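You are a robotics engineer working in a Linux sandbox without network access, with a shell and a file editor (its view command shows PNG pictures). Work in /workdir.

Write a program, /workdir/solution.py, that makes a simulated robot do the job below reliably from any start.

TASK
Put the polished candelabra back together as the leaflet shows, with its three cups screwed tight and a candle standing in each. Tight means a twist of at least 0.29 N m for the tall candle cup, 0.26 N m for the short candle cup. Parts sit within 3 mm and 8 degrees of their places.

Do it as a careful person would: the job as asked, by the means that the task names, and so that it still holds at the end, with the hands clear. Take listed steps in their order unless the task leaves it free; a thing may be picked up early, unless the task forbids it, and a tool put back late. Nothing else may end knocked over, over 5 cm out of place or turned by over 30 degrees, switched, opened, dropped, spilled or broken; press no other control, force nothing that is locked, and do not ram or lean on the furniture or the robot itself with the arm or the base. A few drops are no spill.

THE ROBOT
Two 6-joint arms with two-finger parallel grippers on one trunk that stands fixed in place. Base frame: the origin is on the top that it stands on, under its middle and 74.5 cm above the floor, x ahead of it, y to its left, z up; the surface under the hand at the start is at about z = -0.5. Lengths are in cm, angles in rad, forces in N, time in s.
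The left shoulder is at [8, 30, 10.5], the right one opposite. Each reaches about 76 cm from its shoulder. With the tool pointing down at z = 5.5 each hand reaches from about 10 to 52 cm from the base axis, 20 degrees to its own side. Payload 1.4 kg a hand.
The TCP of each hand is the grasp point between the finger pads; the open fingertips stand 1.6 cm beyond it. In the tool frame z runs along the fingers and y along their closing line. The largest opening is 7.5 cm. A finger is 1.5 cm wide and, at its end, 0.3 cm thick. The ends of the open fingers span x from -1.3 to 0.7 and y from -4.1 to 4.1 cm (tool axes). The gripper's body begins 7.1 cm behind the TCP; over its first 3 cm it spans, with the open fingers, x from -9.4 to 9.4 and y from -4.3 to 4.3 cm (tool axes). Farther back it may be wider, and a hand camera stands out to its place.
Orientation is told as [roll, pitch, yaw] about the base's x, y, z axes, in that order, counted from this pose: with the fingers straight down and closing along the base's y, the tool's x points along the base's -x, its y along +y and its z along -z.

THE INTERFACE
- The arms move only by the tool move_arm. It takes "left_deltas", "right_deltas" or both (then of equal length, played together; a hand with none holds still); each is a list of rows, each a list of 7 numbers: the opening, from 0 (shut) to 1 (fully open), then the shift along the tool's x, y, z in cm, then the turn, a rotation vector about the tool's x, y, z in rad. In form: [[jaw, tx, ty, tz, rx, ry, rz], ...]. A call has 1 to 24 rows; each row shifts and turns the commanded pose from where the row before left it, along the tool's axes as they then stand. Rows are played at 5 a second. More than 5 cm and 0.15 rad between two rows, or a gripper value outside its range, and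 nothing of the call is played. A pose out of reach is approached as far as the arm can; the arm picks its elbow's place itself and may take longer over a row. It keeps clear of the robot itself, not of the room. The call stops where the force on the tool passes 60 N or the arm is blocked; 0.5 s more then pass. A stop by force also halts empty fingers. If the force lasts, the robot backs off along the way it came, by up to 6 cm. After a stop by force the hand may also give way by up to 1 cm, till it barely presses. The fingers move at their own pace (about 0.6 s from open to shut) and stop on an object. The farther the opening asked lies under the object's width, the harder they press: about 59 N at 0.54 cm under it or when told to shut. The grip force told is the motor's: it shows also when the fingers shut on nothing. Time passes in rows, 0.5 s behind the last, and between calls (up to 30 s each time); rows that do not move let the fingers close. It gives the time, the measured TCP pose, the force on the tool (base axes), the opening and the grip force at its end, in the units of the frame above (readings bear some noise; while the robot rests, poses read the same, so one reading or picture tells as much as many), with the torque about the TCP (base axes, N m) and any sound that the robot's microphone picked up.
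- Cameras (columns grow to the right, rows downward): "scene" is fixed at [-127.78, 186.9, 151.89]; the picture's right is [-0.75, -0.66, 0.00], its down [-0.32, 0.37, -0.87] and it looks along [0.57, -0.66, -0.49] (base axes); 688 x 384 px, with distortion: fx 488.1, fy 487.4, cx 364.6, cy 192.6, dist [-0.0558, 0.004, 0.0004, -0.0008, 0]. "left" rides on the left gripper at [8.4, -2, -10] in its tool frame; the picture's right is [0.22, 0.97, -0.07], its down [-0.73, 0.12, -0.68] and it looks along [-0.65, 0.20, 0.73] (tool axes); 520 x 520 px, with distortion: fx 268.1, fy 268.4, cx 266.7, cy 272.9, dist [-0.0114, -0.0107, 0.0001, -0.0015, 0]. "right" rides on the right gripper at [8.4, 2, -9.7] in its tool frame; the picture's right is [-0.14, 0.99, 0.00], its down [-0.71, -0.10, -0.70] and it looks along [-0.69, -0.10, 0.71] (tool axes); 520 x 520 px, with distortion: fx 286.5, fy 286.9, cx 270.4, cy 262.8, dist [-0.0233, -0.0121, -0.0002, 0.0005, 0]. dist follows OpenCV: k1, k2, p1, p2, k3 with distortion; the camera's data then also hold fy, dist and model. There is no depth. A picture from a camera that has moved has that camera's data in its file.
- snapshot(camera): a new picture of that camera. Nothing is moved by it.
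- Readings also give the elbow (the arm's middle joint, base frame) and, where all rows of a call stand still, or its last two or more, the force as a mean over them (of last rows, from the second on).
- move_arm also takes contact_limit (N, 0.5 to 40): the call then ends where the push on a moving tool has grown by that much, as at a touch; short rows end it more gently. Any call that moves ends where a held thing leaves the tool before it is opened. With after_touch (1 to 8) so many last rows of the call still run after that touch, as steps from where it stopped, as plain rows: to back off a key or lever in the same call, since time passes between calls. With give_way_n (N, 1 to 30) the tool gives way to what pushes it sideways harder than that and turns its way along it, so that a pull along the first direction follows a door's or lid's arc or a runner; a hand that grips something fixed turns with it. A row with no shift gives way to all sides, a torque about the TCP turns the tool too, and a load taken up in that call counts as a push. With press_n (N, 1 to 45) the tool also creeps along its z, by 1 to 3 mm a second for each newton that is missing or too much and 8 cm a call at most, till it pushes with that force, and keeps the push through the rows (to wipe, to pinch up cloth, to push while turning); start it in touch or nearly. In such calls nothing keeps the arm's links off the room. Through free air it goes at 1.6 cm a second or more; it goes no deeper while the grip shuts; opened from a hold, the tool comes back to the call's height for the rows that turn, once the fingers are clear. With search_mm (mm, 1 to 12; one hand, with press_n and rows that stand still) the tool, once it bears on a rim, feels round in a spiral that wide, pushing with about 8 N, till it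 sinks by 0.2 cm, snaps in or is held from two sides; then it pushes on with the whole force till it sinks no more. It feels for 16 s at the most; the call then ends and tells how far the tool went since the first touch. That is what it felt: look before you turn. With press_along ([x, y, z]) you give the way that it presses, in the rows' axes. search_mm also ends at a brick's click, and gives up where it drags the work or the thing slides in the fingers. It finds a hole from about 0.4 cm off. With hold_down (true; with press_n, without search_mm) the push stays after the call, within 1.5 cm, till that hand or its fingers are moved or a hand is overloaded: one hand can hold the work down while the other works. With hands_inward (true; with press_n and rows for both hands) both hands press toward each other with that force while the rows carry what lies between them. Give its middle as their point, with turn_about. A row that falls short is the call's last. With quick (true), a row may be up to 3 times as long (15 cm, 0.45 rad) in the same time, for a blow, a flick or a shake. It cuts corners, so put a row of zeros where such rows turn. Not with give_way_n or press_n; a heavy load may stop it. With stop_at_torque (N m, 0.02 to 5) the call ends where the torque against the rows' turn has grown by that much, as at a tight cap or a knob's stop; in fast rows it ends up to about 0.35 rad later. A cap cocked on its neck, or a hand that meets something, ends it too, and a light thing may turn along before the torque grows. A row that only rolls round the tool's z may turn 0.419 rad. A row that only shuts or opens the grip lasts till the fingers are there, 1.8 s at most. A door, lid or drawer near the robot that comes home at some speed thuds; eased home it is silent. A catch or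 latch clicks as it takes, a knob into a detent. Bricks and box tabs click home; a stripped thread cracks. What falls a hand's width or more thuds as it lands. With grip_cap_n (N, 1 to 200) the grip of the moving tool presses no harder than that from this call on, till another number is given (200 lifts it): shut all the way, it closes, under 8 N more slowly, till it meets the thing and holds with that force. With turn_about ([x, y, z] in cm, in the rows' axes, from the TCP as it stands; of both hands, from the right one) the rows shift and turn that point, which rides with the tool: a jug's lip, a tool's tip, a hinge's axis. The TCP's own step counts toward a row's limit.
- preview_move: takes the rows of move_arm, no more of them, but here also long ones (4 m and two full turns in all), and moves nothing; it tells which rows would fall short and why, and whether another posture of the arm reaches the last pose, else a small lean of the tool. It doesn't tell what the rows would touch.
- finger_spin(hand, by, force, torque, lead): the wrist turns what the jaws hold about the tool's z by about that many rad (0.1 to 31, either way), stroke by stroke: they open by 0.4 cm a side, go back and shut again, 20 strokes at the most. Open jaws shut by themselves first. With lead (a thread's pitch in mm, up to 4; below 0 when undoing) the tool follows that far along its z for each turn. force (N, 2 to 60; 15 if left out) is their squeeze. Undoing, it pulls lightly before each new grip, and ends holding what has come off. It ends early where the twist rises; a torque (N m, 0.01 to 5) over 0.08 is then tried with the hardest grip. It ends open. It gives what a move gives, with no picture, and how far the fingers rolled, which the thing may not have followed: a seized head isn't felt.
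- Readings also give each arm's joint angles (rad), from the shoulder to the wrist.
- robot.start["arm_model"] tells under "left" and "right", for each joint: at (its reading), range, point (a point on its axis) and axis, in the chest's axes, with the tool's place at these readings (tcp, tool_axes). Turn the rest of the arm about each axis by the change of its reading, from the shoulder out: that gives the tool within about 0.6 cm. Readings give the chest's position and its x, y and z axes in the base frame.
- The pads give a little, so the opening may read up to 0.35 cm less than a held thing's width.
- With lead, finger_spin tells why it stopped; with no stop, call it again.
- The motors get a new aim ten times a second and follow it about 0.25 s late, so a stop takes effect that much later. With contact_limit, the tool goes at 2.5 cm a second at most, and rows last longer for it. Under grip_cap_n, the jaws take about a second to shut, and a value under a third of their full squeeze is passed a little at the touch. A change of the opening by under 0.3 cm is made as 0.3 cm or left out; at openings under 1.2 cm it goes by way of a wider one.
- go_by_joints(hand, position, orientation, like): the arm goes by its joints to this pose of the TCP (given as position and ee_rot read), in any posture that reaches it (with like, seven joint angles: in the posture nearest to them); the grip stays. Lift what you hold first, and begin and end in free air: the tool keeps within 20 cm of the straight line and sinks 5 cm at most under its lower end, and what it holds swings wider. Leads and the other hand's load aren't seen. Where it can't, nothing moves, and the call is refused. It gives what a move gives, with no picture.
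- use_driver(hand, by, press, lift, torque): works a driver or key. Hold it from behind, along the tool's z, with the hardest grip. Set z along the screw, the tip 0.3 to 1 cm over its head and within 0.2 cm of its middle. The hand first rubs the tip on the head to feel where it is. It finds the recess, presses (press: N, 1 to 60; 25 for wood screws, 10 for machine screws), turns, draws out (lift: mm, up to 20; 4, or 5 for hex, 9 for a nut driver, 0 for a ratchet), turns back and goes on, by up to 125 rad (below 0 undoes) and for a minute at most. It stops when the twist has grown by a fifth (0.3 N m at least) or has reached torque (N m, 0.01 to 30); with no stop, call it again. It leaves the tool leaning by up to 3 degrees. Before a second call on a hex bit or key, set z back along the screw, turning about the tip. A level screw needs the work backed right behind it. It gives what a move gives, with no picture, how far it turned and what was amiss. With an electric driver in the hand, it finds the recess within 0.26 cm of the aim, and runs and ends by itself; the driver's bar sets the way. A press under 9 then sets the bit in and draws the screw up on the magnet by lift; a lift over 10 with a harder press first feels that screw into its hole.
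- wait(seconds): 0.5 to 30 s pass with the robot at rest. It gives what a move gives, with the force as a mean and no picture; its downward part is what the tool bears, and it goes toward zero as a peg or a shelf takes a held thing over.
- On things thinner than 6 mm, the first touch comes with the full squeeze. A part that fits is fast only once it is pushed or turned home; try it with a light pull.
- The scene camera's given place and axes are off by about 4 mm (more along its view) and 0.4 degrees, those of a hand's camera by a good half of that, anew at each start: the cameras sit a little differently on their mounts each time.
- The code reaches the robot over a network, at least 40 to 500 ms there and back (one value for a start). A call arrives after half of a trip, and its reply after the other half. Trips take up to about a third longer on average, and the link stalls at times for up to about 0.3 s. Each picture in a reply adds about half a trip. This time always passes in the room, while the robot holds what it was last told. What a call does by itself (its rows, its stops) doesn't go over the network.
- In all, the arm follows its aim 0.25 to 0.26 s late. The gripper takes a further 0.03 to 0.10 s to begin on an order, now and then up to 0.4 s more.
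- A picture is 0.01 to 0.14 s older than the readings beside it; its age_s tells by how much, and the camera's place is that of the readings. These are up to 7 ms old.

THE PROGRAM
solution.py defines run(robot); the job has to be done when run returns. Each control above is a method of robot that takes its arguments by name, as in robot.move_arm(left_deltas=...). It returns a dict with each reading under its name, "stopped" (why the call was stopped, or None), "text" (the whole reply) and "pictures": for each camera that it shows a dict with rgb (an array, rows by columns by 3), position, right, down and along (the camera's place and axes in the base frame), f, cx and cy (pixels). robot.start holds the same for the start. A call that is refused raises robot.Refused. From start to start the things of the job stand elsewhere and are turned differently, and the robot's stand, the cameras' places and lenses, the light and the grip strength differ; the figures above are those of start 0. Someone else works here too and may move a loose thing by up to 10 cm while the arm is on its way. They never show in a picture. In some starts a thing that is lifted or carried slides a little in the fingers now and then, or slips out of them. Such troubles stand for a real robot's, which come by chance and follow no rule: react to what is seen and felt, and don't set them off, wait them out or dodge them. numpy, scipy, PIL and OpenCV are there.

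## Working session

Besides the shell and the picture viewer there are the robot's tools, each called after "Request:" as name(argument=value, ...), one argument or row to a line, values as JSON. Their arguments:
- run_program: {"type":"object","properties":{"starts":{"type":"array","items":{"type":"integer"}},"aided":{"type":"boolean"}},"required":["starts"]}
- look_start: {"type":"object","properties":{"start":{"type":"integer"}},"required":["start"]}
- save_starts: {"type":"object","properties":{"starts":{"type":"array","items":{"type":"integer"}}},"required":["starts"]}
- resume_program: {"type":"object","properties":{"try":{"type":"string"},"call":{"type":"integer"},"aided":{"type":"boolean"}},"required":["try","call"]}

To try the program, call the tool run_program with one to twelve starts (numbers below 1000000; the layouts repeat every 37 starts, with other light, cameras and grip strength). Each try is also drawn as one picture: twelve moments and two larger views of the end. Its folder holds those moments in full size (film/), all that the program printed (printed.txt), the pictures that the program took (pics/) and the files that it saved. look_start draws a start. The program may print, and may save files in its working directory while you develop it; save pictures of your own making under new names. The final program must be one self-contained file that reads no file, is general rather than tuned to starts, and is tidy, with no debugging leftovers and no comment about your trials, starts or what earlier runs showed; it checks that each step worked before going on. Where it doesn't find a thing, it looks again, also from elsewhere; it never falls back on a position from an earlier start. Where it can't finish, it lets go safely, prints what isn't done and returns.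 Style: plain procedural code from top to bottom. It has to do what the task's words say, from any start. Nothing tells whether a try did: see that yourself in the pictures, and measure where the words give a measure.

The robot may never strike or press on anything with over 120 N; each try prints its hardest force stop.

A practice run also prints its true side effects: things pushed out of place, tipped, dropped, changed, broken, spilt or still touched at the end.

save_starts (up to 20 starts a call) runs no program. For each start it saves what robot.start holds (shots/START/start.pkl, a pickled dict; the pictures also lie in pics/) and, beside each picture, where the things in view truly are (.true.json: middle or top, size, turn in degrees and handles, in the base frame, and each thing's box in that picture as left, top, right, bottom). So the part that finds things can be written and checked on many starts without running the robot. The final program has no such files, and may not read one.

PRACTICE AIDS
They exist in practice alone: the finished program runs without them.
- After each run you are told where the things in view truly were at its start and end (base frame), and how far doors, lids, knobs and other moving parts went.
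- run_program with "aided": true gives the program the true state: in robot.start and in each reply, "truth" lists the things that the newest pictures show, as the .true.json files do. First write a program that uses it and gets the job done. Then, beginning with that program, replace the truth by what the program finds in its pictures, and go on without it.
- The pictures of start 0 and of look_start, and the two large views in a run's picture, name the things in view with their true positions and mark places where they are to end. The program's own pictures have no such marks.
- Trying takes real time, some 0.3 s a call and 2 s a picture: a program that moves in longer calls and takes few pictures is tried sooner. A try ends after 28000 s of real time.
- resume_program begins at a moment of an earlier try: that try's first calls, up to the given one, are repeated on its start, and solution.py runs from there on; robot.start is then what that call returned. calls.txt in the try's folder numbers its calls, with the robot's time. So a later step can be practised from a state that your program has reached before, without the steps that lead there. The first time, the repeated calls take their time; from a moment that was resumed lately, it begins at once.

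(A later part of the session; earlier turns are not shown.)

```bash
cd /workdir; ls runs | tail -20; wc -l dev/src/*.py dev/wrap.py dev/main.py
```

```text
019_start9
020_start8
021_start0
021_start1
021_start10
021_start11
021_start2
021_start3
021_start4
021_start5
021_start6
021_start7
021_start8
021_start9
022_start12
022_start13
022_start14
022_start37000
022_start37005
022_start37009
  192 dev/src/a_kin.py
  121 dev/src/b_cal.py
   86 dev/src/c_shape.py
   53 dev/src/d_models.py
  200 dev/src/e_see.py
  206 dev/src/f_find.py
  142 dev/src/g_room.py
  179 dev/src/h_move.py
  141 dev/src/i_grip.py
  172 dev/src/j_fetch.py
  253 dev/src/k_mount.py
  193 dev/src/l_run.py
   62 dev/wrap.py
   35 dev/main.py
 2035 total
```

```bash
cd /workdir/dev; cat src/a_kin.py src/b_cal.py
```

```text
"""Puts the candelabra together: stem, arm, tall cup, drip pans, short cups, candles.

Lengths are in cm and angles in rad. A pose is a pair (position, rotation matrix) in the base frame.
"""
from collections import Counter
from contextlib import suppress
from functools import cache
from itertools import islice

import cv2
import numpy as np
from scipy import ndimage
from scipy.sparse.csgraph import dijkstra
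from scipy.spatial import ConvexHull
from scipy.spatial.distance import cdist
from scipy.spatial.transform import Rotation


class Trouble(Exception):
    """A step did not go as planned."""


class NoWay(Trouble):
    """An arm has no free way to a pose, and has not moved."""


# ---------------------------------------------------------------- geometry

UP = np.array([0.0, 0.0, 1.0])
DOWN = np.diag([-1.0, 1.0, -1.0])


def norm(v):
    return np.linalg.norm(v, axis=-1)


def unit(v):
    v = np.asarray(v, float)
    return v / np.maximum(norm(v), 1e-9)[..., None]


def turn(vector):
    return Rotation.from_rotvec(vector).as_matrix()


def turn_vector(R):
    return Rotation.from_matrix(R).as_rotvec()


def about(axis, angle):
    """Rotations about the x (0), y (1) or z (2) axis."""
    angle = np.asarray(angle, float)
    R = np.zeros(angle.shape + (3, 3))
    j, k = (axis + 1) % 3, (axis + 2) % 3
    R[..., axis, axis] = 1
    R[..., j, j] = R[..., k, k] = np.cos(angle)
    R[..., k, j] = np.sin(angle)
    R[..., j, k] = -np.sin(angle)
    return R


def inverse(R):
    return np.swapaxes(R, -1, -2)


def angle_between(a, b):
    return np.arccos(np.clip((unit(a) * unit(b)).sum(-1), -1, 1))


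def swing(a, b):
    """The shortest rotation that takes direction a to direction b."""
    return turn(unit(np.cross(a, b) + [1e-12, 0, 0]) * angle_between(a, b))


def heading(v):
    return np.arctan2(v[..., 1], v[..., 0])


def wrap(angle, period=2 * np.pi):
    return (angle + period / 2) % period - period / 2


def grid(*axes):
    return [g.ravel() for g in np.meshgrid(*axes, indexing='ij')]


# ---------------------------------------------------------------- the arms

SIDE = {'left': 1.0, 'right': -1.0}
OTHER = {'left': 'right', 'right': 'left'}
UPPER_ARM, FOREARM, FOREARM_BEND, WRIST = 26.40, 25.226, 0.2403, 7.40
TCP_FROM_WRIST = np.array([4.40, 0.0, 16.63])
JOINT_LOW = np.array([-2.5, -1.536, 0.035, -1.536, -1.536, -2.059])
JOINT_HIGH = np.array([2.5, 2.059, 3.054, 1.536, 1.536, 2.059])

# What the readings miss, for each arm: six joint offsets, six joint flexes (per N m),
# the shift and turn of the camera on its bracket, and a shift and turn of the whole arm.
ERROR_MEAN = np.r_[np.zeros(6), np.radians([0, 0.04, 0.06, 0.22, 0.6, 0.1]), np.zeros(12)]
ERROR_SPREAD = np.r_[np.radians([3, 0.7, 0.7, 3, 3, 3, 0.01, 0.03, 0.05, 0.12, 0.25, 0.4]),
                     0.3, 0.25, 0.3, np.radians([0.25, 0.25, 0.25]), 1.5, 1.5, 1.5, np.radians([0.3, 0.3, 0.01])]
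ERROR = {hand: ERROR_MEAN.copy() for hand in SIDE}
MOUNT = {}


def shoulder(hand):
    return np.array([6.0, 30.0 * SIDE[hand], 10.5])


def mirrored(hand, q):
    """Joint angles of the right arm, for either arm."""
    s = -SIDE[hand]
    return np.asarray(q) * [s, 1, 1, 1, s, s]


def forward(hand, q):
    """Tool position, tool rotation and the places of the joints."""
    a = np.moveaxis(np.asarray(q, float), -1, 0)
    out = np.stack([np.cos(a[0]), np.sin(a[0]), 0 * a[0]], -1)
    pitch = a[1] + a[2] + a[3]
    joints = [shoulder(hand) + 2 * out]
    for length, lean in (UPPER_ARM, a[1]), (FOREARM, a[1] + a[2] - FOREARM_BEND), (WRIST, pitch):
        joints.append(joints[-1] + length * (np.sin(lean)[..., None] * out + np.cos(lean)[..., None] * UP))
    R = about(2, a[0]) @ about(1, pitch - np.pi) @ about(0, -a[4]) @ DOWN @ about(2, a[5])
    return joints[-1] + R @ TCP_FROM_WRIST, R, np.stack(joints, -2)


def backward(hand, p, R):
    """Joint angles for a tool pose; out of reach, the elbow comes out straight."""
    w = p - R @ TCP_FROM_WRIST - shoulder(hand)
    M = about(2, -heading(w)) @ R @ DOWN
    pitch = np.arctan2(M[..., 0, 2], M[..., 2, 2]) + np.pi
    r = norm(w[..., :2]) - 2 - WRIST * np.sin(pitch)
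    z = w[..., 2] - WRIST * np.cos(pitch)
    bend = np.arccos(np.clip((r * r + z * z - UPPER_ARM ** 2 - FOREARM ** 2) / (2 * UPPER_ARM * FOREARM), -1, 1))
    lean = np.arctan2(r, z) - np.arctan2(FOREARM * np.sin(bend), UPPER_ARM + FOREARM * np.cos(bend))
    elbow = bend + FOREARM_BEND
    return np.stack([heading(w), lean, elbow, pitch - lean - elbow, np.arcsin(np.clip(M[..., 1, 2], -1, 1)),
                     -np.arctan2(M[..., 1, 0], M[..., 1, 1])], -1)


def gravity_torques(hand, q):
    _, R, joints = forward(hand, q)
    j = np.moveaxis(joints, -2, 0)
    masses = [((j[0] + j[1]) / 2, 1.47), ((j[1] + j[2]) / 2, 0.98), (0.3 * j[2] + 0.7 * j[3], 0.47),
              (j[3] + R @ [0, 0, 2.0], 0.4), (j[3] + R @ [1.5, 0, 8.0], 0.75)]
    across = about(2, q[..., 0])[..., 1]
    axes = [across, across, across, (R @ about(2, -q[..., 5]))[..., 0], R[..., 2]]
    torques = np.zeros(q.shape)
    for k, axis in enumerate(axes):
        lever = sum((centre - j[min(k, 3)]) * mass for centre, mass in masses[k:])
        torques[..., k + 1] = 0.0981 * (lever[..., 0] * axis[..., 1] - lever[..., 1] * axis[..., 0])
    return torques


def joint_errors(hand, q, error):
    return error[:6] + error[6:12] * gravity_torques(hand, q)


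def link_angles(hand, p, R):
    """The angles at which the links truly stand with the tool at a pose."""
    lean = turn(ERROR[hand][21:])
    return backward(hand, (p - ERROR[hand][18:21] - shoulder(hand)) @ lean + shoulder(hand), lean.T @ R)


def motor_angles(hand, p, R):
    """What the motors have to read for the tool to be truly at a pose."""
    q = link_angles(hand, p, R)
    return q - joint_errors(hand, q - ERROR[hand][:6], ERROR[hand])


def true_pose(hand, q):
    p, R, _ = forward(hand, q + joint_errors(hand, q, ERROR[hand]))
    lean = turn(ERROR[hand][21:])
    return (p - shoulder(hand)) @ lean.T + shoulder(hand) + ERROR[hand][18:21], lean @ R


def joint_margin(hand, p, R):
    """How far the joints stay from their ends and from a straight elbow; below 0 out of reach."""
    q = link_angles(hand, p, R)
    both = np.stack([q, q - ERROR[hand][:6]])
    return np.minimum(np.minimum(both - JOINT_LOW, JOINT_HIGH - both).min(-1).min(0), (q[..., 2] - 0.55) / 2)


def camera_pose(hand, p, R, error):
    return p + R @ (MOUNT[hand][0] + error[12:15]), R @ turn(error[15:18]) @ MOUNT[hand][1]


def read_pose(reply, hand):
    R = Rotation.from_euler('xyz', reply[hand + '_ee_rot']).as_matrix() @ DOWN
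    return np.array(reply[hand + '_position'], float), R


# ---------------------------------------------------------------- pictures and calibration

def picture_axes(picture):
    return Rotation.from_matrix(np.c_[picture['right'], picture['down'], picture['along']]).as_matrix()


def note_mount(reply, hand):
    p, R = read_pose(reply, hand)
    picture = reply['pictures'][hand]
    MOUNT[hand] = R.T @ (picture['position'] - p), R.T @ picture_axes(picture)


def make_view(hand, picture, width):
    """A hand's picture without distortion, with the true poses of its camera and tool."""
    lens = np.array([[picture['f'], 0, picture['cx']], [0, picture.get('fy', picture['f']), picture['cy']], [0, 0, 1]])
    distortion, size = np.array(picture.get('dist', np.zeros(5)), float), picture['rgb'].shape[1::-1]
    K = cv2.getOptimalNewCameraMatrix(lens, distortion, size, 0)[0]
    maps = cv2.initUndistortRectifyMap(lens, distortion, None, K, size, cv2.CV_32FC1)
    R = picture_axes(picture) @ MOUNT[hand][1].T
    view = {'hand': hand, 'K': K, 'width': width, 'q': backward(hand, picture['position'] - R @ MOUNT[hand][0], R),
            'rgb': cv2.remap(np.ascontiguousarray(picture['rgb']), *maps, cv2.INTER_CUBIC,
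                             borderMode=cv2.BORDER_REPLICATE)}
    place_view(view, np.zeros(6))
    return view


def place_view(view, play):
    view['play'] = play
    view['tool'] = true_pose(view['hand'], view['q'] + play)
    view['p'], view['R'] = camera_pose(view['hand'], *view['tool'], ERROR[view['hand']])


def project(view, points):
    """Pixels and depths of points."""
    c = (points - view['p']) @ view['R'] @ view['K'].T
    return c[..., :2] / np.maximum(c[..., 2:], 0.3), c[..., 2]


def rays(view, pixels):
    """Directions of pixels, in the camera's axes."""
    return unit(np.c_[pixels, np.ones(len(pixels))] @ np.linalg.inv(view['K']).T)


def matched_rays(views):
    """For each two views that overlap: their numbers and the rays to the spots that both show."""
    sift = cv2.SIFT_create(contrastThreshold=0.012, nfeatures=2500)
    spots, looks, pairs = [], [], []
    for view in views:
        grey = cv2.cvtColor(view['rgb'], cv2.COLOR_RGB2GRAY)
        keys, look = sift.detectAndCompute(cv2.normalize(grey, None, 0, 255, cv2.NORM_MINMAX), None)
        spots.append(rays(view, np.array([key.pt for key in keys]) - 0.25))
        looks.append(np.sqrt(look / np.maximum(look.sum(1, keepdims=True), 1)))
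    for i, first in enumerate(views):
        for j, second in enumerate(views[:i]):
            alike = looks[i] @ looks[j].T
            own, partner = np.arange(len(alike)), alike.argmax(1)
            best, mutual = alike[own, partner], alike.argmax(0)[partner] == own
            alike[own, partner] = 0
            a, b = spots[i], spots[j][partner]
            miss = np.cross(a @ first['R'].T, b @ second['R'].T) @ unit(first['p'] - second['p'])
            keep = mutual & (1 - best < 0.65 * (1 - alike.max(1))) & (np.abs(miss) < 0.2) & (norm(a - b) > 0.02)
            if keep.sum() < 20:
                continue
            a, b = a[keep], b[keep]
            _, inliers = cv2.findEssentialMat(a[:, :2] / a[:, 2:], b[:, :2] / b[:, 2:], np.eye(3), cv2.RANSAC,
                                              0.999, 0.004)
            if inliers is not None and np.count_nonzero(inliers) >= 15:
                pairs.append((i, j, a[inliers[:, 0] > 0], b[inliers[:, 0] > 0]))
    return pairs


def camera_slopes(view, play):
    """How a view's camera shifts and turns with its arm's errors (24) and the play of its joints (6)."""
    hand = view['hand']
    q = view['q'] + play
    steps = np.vstack([np.zeros(6), 1e-5 * np.eye(6)])
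    p, R = camera_pose(hand, *true_pose(hand, q + steps), ERROR[hand])
    joints = np.c_[p[1:] - p[0], turn_vector(R[1:] @ R[0].T)].T / 1e-5
    return np.c_[joints, joints * gravity_torques(hand, q), np.kron(np.eye(2), view['tool'][1]),
                 np.eye(6, 3), np.c_[np.cross(np.eye(3), p[0] - shoulder(hand)), np.eye(3)].T], joints


def calibrate(views):
    """Finds the arms' errors that make the rays of matched spots meet. Gives the typical miss in rad."""
    pairs = matched_rays(views)
    n = len(views)
    mean = np.r_[ERROR_MEAN, ERROR_MEAN, np.zeros(6 * n)]
    trust = 1 / np.r_[ERROR_SPREAD, ERROR_SPREAD, np.tile(np.radians([0.06, 0.04, 0.04, 0.08, 0.1, 0.12]), n)] ** 2
    x = mean.copy()
    for step in range(26):
        ERROR['left'], ERROR['right'] = x[:24].copy(), x[24:48].copy()
        slopes = np.zeros((6 * n, len(x)))
        for k, view in enumerate(views):
            own, arm = slice(48 + 6 * k, 54 + 6 * k), slice(0, 24) if view['hand'] == 'left' else slice(24, 48)
            place_view(view, x[own])
            slopes[6 * k:6 * k + 6, arm], slopes[6 * k:6 * k + 6, own] = camera_slopes(view, x[own])
        H, g, misses = np.zeros((6 * n, 6 * n)), np.zeros(6 * n), [[1.0]]
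        for k, view in enumerate(views):
            # The fingertips are never far from where they are read; that ties the pictures to the base frame.
            J = np.c_[np.eye(3), np.cross(np.eye(3), view['tool'][0] - view['p']).T]
            H[6 * k:6 * k + 6, 6 * k:6 * k + 6] = J.T @ J
            g[6 * k:6 * k + 6] = J.T @ (view['tool'][0] - forward(view['hand'], view['q'])[0])
        tolerance = max(0.0012, 0.06 * 0.75 ** step)
        for i, j, a, b in pairs:
            a, b, t = a @ views[i]['R'].T, b @ views[j]['R'].T, views[i]['p'] - views[j]['p']
            ab, bt, ta = np.cross(a, b), np.cross(b, t), np.cross(t, a)
            size = np.hypot(norm(bt), norm(ta))
            miss = ab @ t / size
            grow = (miss / size)[:, None]
            shift = ab - grow * (np.cross(a, ta) + np.cross(bt, b))
            J = np.c_[shift, np.cross(a, bt) - grow * (a @ t)[:, None] * ta,
                      -shift, np.cross(b, ta) + grow * (b @ t)[:, None] * bt] / size[:, None]
            weight = min(1.0, 60 / len(miss)) / (tolerance ** 2 + miss ** 2)
            index = np.r_[6 * i:6 * i + 6, 6 * j:6 * j + 6]
            H[np.ix_(index, index)] += J.T @ (J * weight[:, None])
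            g[index] += J.T @ (weight * miss)
            misses.append(np.abs(miss))
        x -= np.linalg.solve(slopes.T @ H @ slopes + np.diag(trust), slopes.T @ g + trust * (x - mean))
    return np.median(np.concatenate(misses))
```

```bash
cd /workdir/dev; cat src/c_shape.py src/d_models.py src/e_see.py
```

```text
# ---------------------------------------------------------------- shapes
# A shape is a union of convex pieces. A thing is a shape with a place 'p', a rotation 'R' and a 'size'.

BRASS, STEEL, DARK, WAX, WOOD = range(5)


def circle(radius, z, x=0.0, sides=32):
    a = np.arange(sides) * 2 * np.pi / sides
    radius *= 2 / (1 + np.cos(np.pi / sides))
    return np.c_[x + radius * np.cos(a), radius * np.sin(a), np.full(sides, z)]


def rectangle(half_x, half_y, z):
    return np.array([[half_x, half_y, z], [-half_x, half_y, z], [-half_x, -half_y, z], [half_x, -half_y, z]])


def block(low, high, material):
    return [(np.array(grid(*zip(low, high)), float).T, material)]


def lathe(profile, material, x=0.0):
    """The convex pieces of a turned part, from its (radius, height) pairs."""
    runs = [[profile[0]]]
    for before, (r, z), after in zip(profile, profile[1:], profile[2:] + [None]):
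        runs[-1].append((r, z))
        if after and (r - before[0]) * (after[1] - z) < (z - before[1]) * (after[0] - r):
            runs.append([(r, z)])
    return [(np.vstack([circle(r, z, x) for r, z in run]), material) for run in runs if run[-1][1] > run[0][1]]


def tube(path, radius, material):
    pieces = []
    for a, b in zip(np.array(path[:-1], float), np.array(path[1:], float)):
        ring = circle(radius, 0, sides=16) @ swing(UP, b - a).T
        pieces.append((np.vstack([ring + a, ring + b]), material))
    return pieces


def make_shape(pieces, marks=(), spacing=0.22):
    """Face planes for casting rays, and points along the edges for outlines.

    Marks are level loops on top faces or on the underside, such as holes, each with the material that lies around it.
    """
    planes, edges = [], []
    for corners, material in pieces:
        hull = ConvexHull(corners)
        faces = hull.equations
        planes.append(np.unique(faces.round(4), axis=0))
        for i, k in zip(*np.nonzero(hull.neighbors > np.arange(len(faces))[:, None])):
            j = hull.neighbors[i, k]
            if faces[i, :3] @ faces[j, :3] < 0.99999:
                a, b = corners[np.delete(hull.simplices[i], k)]
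                edges.append((a, b, faces[i], faces[j], faces[i, :3] + faces[j, :3], material, 0))
    for loop, material in marks:
        for a, b in zip(loop, np.roll(loop, -1, 0)):
            edges.append((a, b, [0, 0, 1 if a[2] else -1, -a[2] - 1], [0, 0, 0, -1], np.cross(UP, b - a), material, 1))
    rows = []
    for a, b, *rest in edges:
        count = max(1, round(norm(b - a) / spacing))
        rows += [np.hstack([a + (b - a) * (k + 0.5) / count, (b - a) / count, *rest]) for k in range(count)]
    rows = np.array(rows)
    corners = np.vstack([corners for corners, _ in pieces + list(marks)])
    middle = (corners.min(0) + corners.max(0)) / 2
    return {'planes': np.vstack(planes), 'starts': np.cumsum([0] + [len(p) for p in planes[:-1]]),
            'materials': np.array([material for _, material in pieces]),
            'middle': middle, 'half': corners.max(0) - middle, 'radius': norm(corners - middle).max(),
            'points': rows[:, :3], 'steps': rows[:, 3:6], 'faces': rows[:, 6:14].reshape(-1, 2, 4),
            'outward': unit(rows[:, 14:17]), 'material': rows[:, 17].astype(int), 'mark': rows[:, 18] > 0}


def make_thing(kind, p, R, size=1.0):
    return {'kind': kind, 'p': np.array(p, float), 'R': np.array(R, float), 'size': size}


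def to_world(thing, points):
    return thing['p'] + thing['size'] * np.asarray(points, float) @ thing['R'].T


def to_local(thing, points):
    return (points - thing['p']) @ thing['R'] / thing['size']


def middle_of(thing):
    return to_world(thing, SHAPES[thing['kind']]['middle'])


BOARD_HALF, BOARD_THICKNESS = (33.45, 16.25), 0.85
RACK = (16.1, 7.5, 0.0), (32.6, 11.4, 2.35)
PROFILES = {
    'stem': [(1.52, 0), (1.52, 0.45), (1.15, 0.8), (1.62, 1.45), (1.78, 2.05), (1.6, 2.85), (1.2, 3.9), (1.0, 4.9),
             (1.42, 5.35), (1.42, 5.72)],
    'tall cup': [(1.22, 0), (1.22, 0.5), (0.82, 0.95), (0.82, 1.9), (2.36, 2.52), (2.36, 2.76), (1.42, 2.85), (1.42, 4.9),
                 (1.52, 4.97), (1.52, 5.2)],
    'short cup': [(1.03, 0), (1.03, 0.35), (0.75, 0.6), (0.75, 1.15), (1.25, 1.5), (1.42, 1.9), (1.42, 3.5), (1.52, 3.57), (1.52, 3.8)],
    'pan': [(1.66, 0), (2.5, 0.58), (2.5, 1.14)],
    'candle': [(1.0, 0), (1.0, 9.85), (0.4, 11.48)],
}
PAN_BORE, PAN_FLOOR = 2.22, 0.29
BORES = {'stem': [(0.72, 5.72), (0.72, 0)], 'tall cup': [(1.12, 5.2)], 'short cup': [(1.12, 3.8)],
         'pan': [(PAN_BORE, 1.14), (0.3, PAN_FLOOR), (0.3, 0), (1.66, 0)]}
SHAPES = {kind: make_shape(lathe(PROFILES[kind], BRASS), [(circle(*ring), BRASS) for ring in rings]) for kind, rings in BORES.items()}
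SHAPES['candle'] = make_shape(lathe(PROFILES['candle'], WAX))
SHAPES['board'] = make_shape(block(*RACK, WOOD), [(rectangle(32.33, 15.09, 0.13), WOOD)], spacing=1.0)

COLLAR_TOP, SQUARE_TOP, ROD_TOP = 3.08, 9.7, 11.18
SHAPES['foot'] = make_shape(
    block((-5.3, -5.3, 0), (5.3, 5.3, 1.38), DARK)
    + lathe([(4.45, 1.38), (4.45, 1.72), (3.23, 2.47), (1.78, 2.77), (1.78, COLLAR_TOP)], BRASS)
    + block((-0.47, -0.47, COLLAR_TOP), (0.47, 0.47, SQUARE_TOP), STEEL) + lathe([(0.37, SQUARE_TOP), (0.37, ROD_TOP)], STEEL))

HUB_HALF, HUB_TOP, STUD_X, STUD_TOP = 1.35, 1.12, 8.4, 2.49
SCROLL = np.array([[x, 1.6 * np.sin(2 * np.pi * (x - 1.15) / 6.4), 0.55] for x in (1.3, 2, 2.5, 3, 3.5, 5.2, 5.7, 6.2, 6.7, 7.4)])
SHAPES['arm'] = make_shape(
    block((-HUB_HALF, -HUB_HALF, 0), (HUB_HALF, HUB_HALF, HUB_TOP), BRASS)
    + [piece for s in (1, -1) for piece in tube(SCROLL * [s, s, 1], 0.41, BRASS)
       + lathe([(1.1, 0), (1.41, 0.45), (1.41, HUB_TOP)], BRASS, s * STUD_X)
       + lathe([(0.24, HUB_TOP), (0.24, STUD_TOP)], STEEL, s * STUD_X)],
    [(rectangle(0.525, 0.525, HUB_TOP), BRASS)])

# Around the board: the board itself, the table, the leaning leaflet, the laundry and the high side table.
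SHAPES['room'] = make_shape(
    block((-33.45, -16.25, -9), (33.45, 16.25, 0), WOOD) + block((-99, -99, -30), (99, 99, -BOARD_THICKNESS), WOOD)
    + [(np.array([[x, y, z] for x in (-38, 38) for y, z in ((17.2, -1), (32.8, 27), (50, 27), (50, -1))]), WOOD)]
    + block((43, -32, -1), (80, 3, 6.5), WOOD) + block((-99, -60, -1), (-54, 60, 60), WOOD), spacing=50)
SHAPES['mast'] = make_shape(lathe([(5.6, 0), (5.4, 7), (3.7, 8), (3.3, 12)], DARK) + tube([(0, 0, 10), (-4, 0, 45)], 2.2, DARK),
                            spacing=50)
SHAPES['plate'] = make_shape(block((-3.75, -11, 0), (3.75, 11, 1.1), DARK), spacing=0.5)
SHAPES['plinth'] = make_shape(block((-3.75, -11, -2), (3.75, 11, 5.3), DARK), spacing=50)
SHAPES['column'] = make_shape(tube([(0, 0, 0), (0, 0, 12)], 4.3, DARK), spacing=50)
FINGER = [(np.array([[0.7, 0, 1.5], [-0.5, 0, 1.5], [0.7, 0.3, 1.5], [-0.5, 0.3, 1.5], [0.7, 0.8, -1.2], [-3.0, 0.7, -1.2],
                     [0.7, 0.2, -6.0], [0.7, 1.2, -6.0], [-7.5, 0.2, -6.0], [-7.5, 1.2, -6.0]]), DARK),
          (np.array([[0.7, 0.1, -1.2], [0.7, 0.8, -1.2], [-2.5, 0.5, -1.2], [0.7, 2.4, -5.2], [0.7, 2.4, -7.3],
                     [0.7, 0.3, -7.3], [-4.0, 2.4, -7.3], [-4.0, 0.3, -7.3]]), DARK)]
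FINGER += block((-9.4, 0.2, -6.0), (-5.0, 1.4, -4.5), DARK)
SHAPES['finger'] = make_shape(FINGER, spacing=3)
SHAPES['palm'] = make_shape(block((-9.4, -4.4, -10), (0.9, 4.4, -6.3), DARK) + tube([(-4.4, 0, -10), (-4.4, 0, -20)], 3.6, DARK)
                            + tube([(-2, 0, -11.5), (9, 0, -11.5)], 1.5, DARK), spacing=3)


# ---------------------------------------------------------------- fitting shapes to pictures

WHITE, WOOD_YELLOW = {}, {}
RANDOM = np.random.default_rng(0)


def leeway(sideways, upward, lean=1e-4, yaw=1e-4, size=1e-4):
    """How far a fit may move a thing."""
    return np.array([sideways, sideways, upward, lean, lean, yaw, size])


def hand_things(p, R, width):
    """A hand, as things that hide others."""
    return [make_thing('palm', p, R)] + [make_thing('finger', p + R[:, 1] * s * width / 2, R * [1, s, 1]) for s in (1, -1)]


def cast(origin, directions, things):
    """How far rays go till they meet one of the things, and the material there (-1 for none)."""
    distance, material = np.full(len(directions), np.inf), np.full(len(directions), -1)
    for thing in things:
        shape = SHAPES[thing['kind']]
        o, d = to_local(thing, origin), directions @ thing['R']
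        near = np.nonzero(norm(np.cross(d, shape['middle'] - o)) < shape['radius'])[0]
        if len(near) == 0:
            continue
        slope = (shape['planes'][:, :3] @ d[near].T).astype(np.float32) + 1e-12
        t = -(shape['planes'] @ np.r_[o, 1]).astype(np.float32)[:, None] / slope
        enter = np.maximum.reduceat(np.where(slope < 0, t, 0), shape['starts'])
        leave = np.minimum.reduceat(np.where(slope > 0, t, np.inf), shape['starts'])
        met = enter < leave
        if thing['kind'] == 'pan':
            # Rays go on into a pan's hollow.
            spots = o + enter[0][:, None] * d[near]
            enter = np.where((norm(spots[:, :2]) < PAN_BORE) & (spots[:, 2] > 1), leave - 0.3, enter)
        enter = np.where(met, enter * thing['size'], np.inf)
        closer = enter.min(0) < distance[near]
        distance[near[closer]] = enter.min(0)[closer]
        material[near[closer]] = shape['materials'][enter.argmin(0)[closer]]
    return distance, material


def sample(image, pixels):
    flat = pixels.reshape(-1, 2).astype(np.float32)
    padded = np.resize(flat, (len(flat) // 1000 + 1, 1000, 2))
    values = cv2.remap(image, padded, None, cv2.INTER_LINEAR)
    return values.reshape((-1,) + image.shape[2:])[:len(flat)].reshape(pixels.shape[:-1] + image.shape[2:]).astype(np.float32)


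def tints(view):
    """How yellow and how red each pixel is."""
    r, g, b = cv2.split((cv2.GaussianBlur(view['rgb'].astype(np.float32), (0, 0), 0.6) + 4) / WHITE[view['hand']])
    return np.log((r + g) / (2 * b)), np.log(r / g)


def ramp(values, low, high):
    return np.clip((values - low) / (high - low), 0, 1)


def mark_open(view, things):
    """Notes where none of the things hides the picture."""
    rows, columns = view['rgb'].shape[:2]
    v, u = np.mgrid[4:rows:8, 4:columns:8]
    directions = rays(view, np.c_[u.ravel(), v.ravel()]) @ view['R'].T
    hidden = cast(view['p'], directions, things)[1].reshape(u.shape) >= 0
    view['open'] = (cv2.resize(hidden.astype(np.float32), (columns, rows)) == 0).astype(np.uint8)


def mark_colours(view):
    """Notes where the picture surely shows brass, how much it looks like brass, and where it shows the candles' red."""
    yellow, red = tints(view)
    wood = WOOD_YELLOW[view['hand']]
    stripe = ramp(red - 0.55 * yellow, 0.15, 0.4)
    brass = ramp(yellow, wood + 0.06, wood + 0.26) * (1 - stripe)
    brassy = 0.6 * brass + 0.4 * ramp(yellow, 0.3 * wood, wood + 0.06) * (1 - stripe)
    for name, share in ('brass', brass), ('brassy', brassy), ('red', stripe):
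        view[name] = (255 * share).astype(np.uint8)


def part_outline(view, thing, others, around):
    """The points of a thing's outline that a view shows, with their outward normals in the picture."""
    shape = SHAPES[thing['kind']]
    facing = shape['faces'] @ np.r_[to_local(thing, view['p']), 1] > 0
    index = np.nonzero(facing[:, 0] != facing[:, 1])[0]
    points = to_world(thing, shape['points'][index])
    pixels, depth = project(view, points)
    inside = (depth > 2) & (pixels > 6).all(1) & (pixels < np.array(view['rgb'].shape[1::-1]) - 7).all(1)
    if around is not None:
        inside &= norm(points - around[0]) < around[1]
    index, points, pixels = index[inside], points[inside], pixels[inside]
    along = project(view, points + shape['steps'][index] @ thing['R'].T)[0] - pixels
    outward = project(view, points + 0.05 * shape['outward'][index] @ thing['R'].T)[0] - pixels
    normals = unit(along[:, ::-1] * [1, -1])
    normals *= np.where((normals * outward).sum(1) < 0, -1, 1)[:, None]
    distance, behind = cast(view['p'], rays(view, pixels + 0.8 * normals) @ view['R'].T, others + view['hands'])
    material, mark = shape['material'][index], shape['mark'][index]
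    seen = (distance > norm(points - view['p']) - 0.25 * (1 + mark)) & (mark | (behind != material))
    brass_side = ~mark * (1.0 * (material == BRASS) - (behind == BRASS))
    return {'points': points[seen], 'pixels': pixels[seen], 'normals': normals[seen], 'brass side': brass_side[seen],
            'length': np.minimum(norm(along[seen]), 5)}


def load_of(thing):
    """The things that ride on a thing; its 'load' holds them in its own frame."""
    return [dict(part, p=to_world(thing, part['p']), R=thing['R'] @ part['R']) for part in thing.get('load', ())]


def outline(view, thing, others, around=None):
    """The outline of a thing together with its load."""
    parts = [thing] + load_of(thing)
    edges = [part_outline(view, part, parts + others, around) for part in parts]
    return {key: np.concatenate([edge[key] for edge in edges]) for key in edges[0]}


def edge_scores(view, edge, reach):
    """How much the picture looks like the thing's edge at steps across its outline."""
    offsets = np.arange(-reach - 2.5, reach + 2.6, 0.5)
    pixels = edge['pixels'][:, None] + offsets[:, None] * edge['normals'][:, None]
    colour = sample(view['rgb'], pixels)
    change = norm(colour[:, 6:-4] - colour[:, 4:-6])
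    brass = ndimage.uniform_filter1d(sample(view['brassy'], pixels) / 255, 3, axis=1)
    side = edge['brass side'][:, None]
    change *= np.where(side != 0, 0.25 + 0.75 * np.clip(side * (brass[:, 1:-9] - brass[:, 9:-1]), 0, 1), 1)
    return offsets[5:-5], (change / (change.max(1, keepdims=True) + 5)) ** 2


def fit(thing, views, others, spread, reaches=(8, 4, 3), around=None, prior=None):
    """Moves a thing till its outline lies on the views' edges."""
    start, thing = prior or thing, dict(thing)
    trust = 1 / np.asarray(spread, float) ** 2
    for reach in reaches:
        pivot = middle_of(thing)
        slopes, scores, weights = [], [], []
        for view in views:
            edge = outline(view, thing, list(others), around)
            if len(edge['points']) < 5:
                continue
            offsets, score = edge_scores(view, edge, reach)
            moved = project(view, edge['points'][:, None] + 1e-3 * np.eye(3))[0] - edge['pixels'][:, None]
            push, lever = (moved * edge['normals'][:, None]).sum(2) / 1e-3, edge['points'] - pivot
            slopes.append(np.c_[push, np.cross(lever, push), (lever * push).sum(1)])
            scores.append(score)
            weights.append(edge['length'] / 5)
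        if not slopes:
            break
        J, scores, weights = np.vstack(slopes), np.vstack(scores), np.concatenate(weights)
        gone = np.r_[pivot - middle_of(start), turn_vector(thing['R'] @ start['R'].T), thing['size'] / start['size'] - 1]
        x = np.zeros(7)
        for blur in np.geomspace(reach / 1.5, max(0.8, reach / 5), 8):
            pull = scores * np.exp(-0.5 * ((offsets - (J @ x)[:, None]) / blur) ** 2)
            mass = pull.sum(1) + 1e-9
            w = weights * mass / (mass + 1) / blur ** 2
            x = np.linalg.solve(J.T @ (J * w[:, None]) + np.diag(trust), J.T @ (w * (pull @ offsets) / mass) - trust * gone)
        R = turn(x[3:6])
        thing.update(p=pivot + x[:3] + (1 + x[6]) * R @ (thing['p'] - pivot), R=R @ thing['R'], size=thing['size'] * (1 + x[6]))
    return thing


def likeness(thing, views, others=()):
    """The share of a thing's outline that the views bear out."""
    found, total = 0.0, 10.0
    for view in views:
        edge = outline(view, thing, list(others))
        if len(edge['points']) >= 5:
            offsets, scores = edge_scores(view, edge, 5)
            sharp = ramp(scores[:, np.abs(offsets) <= 1].max(1), 0.15, 0.65)
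            inside, outside = (sample(view['brassy'], edge['pixels'] + step * edge['normals']) / 255 for step in (-1.5, 3))
            side = edge['brass side']
            agree = np.where(side != 0, (sharp + ramp(side * (inside - outside), 0.1, 0.5)) / 2, sharp)
            found += edge['length'] @ agree
            total += edge['length'].sum()
    return found / total


def pinpoint(thing, views, others, point, radius, reaches):
    """Fits a thing's place around a point in each view alone, so that no view's depth counts.

    Gives the thing where the lines of sight come closest, and the shifts of the cameras that would make them meet.
    """
    sights = unit(point - np.array([view['p'] for view in views]))
    across = np.eye(3) - sights[:, :, None] * sights[:, None]
    spread = leeway(0.02 * reaches[0], 0.02 * reaches[0])
    seen = [A @ (fit(thing, [view], others, spread, reaches, (point, radius))['p'] - thing['p']) for A, view in zip(across, views)]
    shift = np.linalg.solve(across.sum(0) + 0.02 * np.eye(3), np.sum(seen, 0))
    return dict(thing, p=thing['p'] + shift), across @ shift - seen


def find_again(thing, views, others, spread, good=0.7):
    """Fits a thing that may have slid or turned a little. Gives it with its likeness."""
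    best = fit(thing, views, others, spread, (10, 6, 3, 2))
    rating = likeness(best, views, others)
    for _ in range(16 if rating < good else 0):
        change = RANDOM.normal(size=7) * spread
        pivot, R = middle_of(thing), turn(change[3:6])
        guess = dict(thing, p=pivot + change[:3] + R @ (thing['p'] - pivot), R=R @ thing['R'])
        other = fit(guess, views, others, spread, (12, 8, 5, 3, 2), prior=thing)
        if likeness(other, views, others) > rating + 0.06:
            best, rating = other, likeness(other, views, others)
    return best, rating
```

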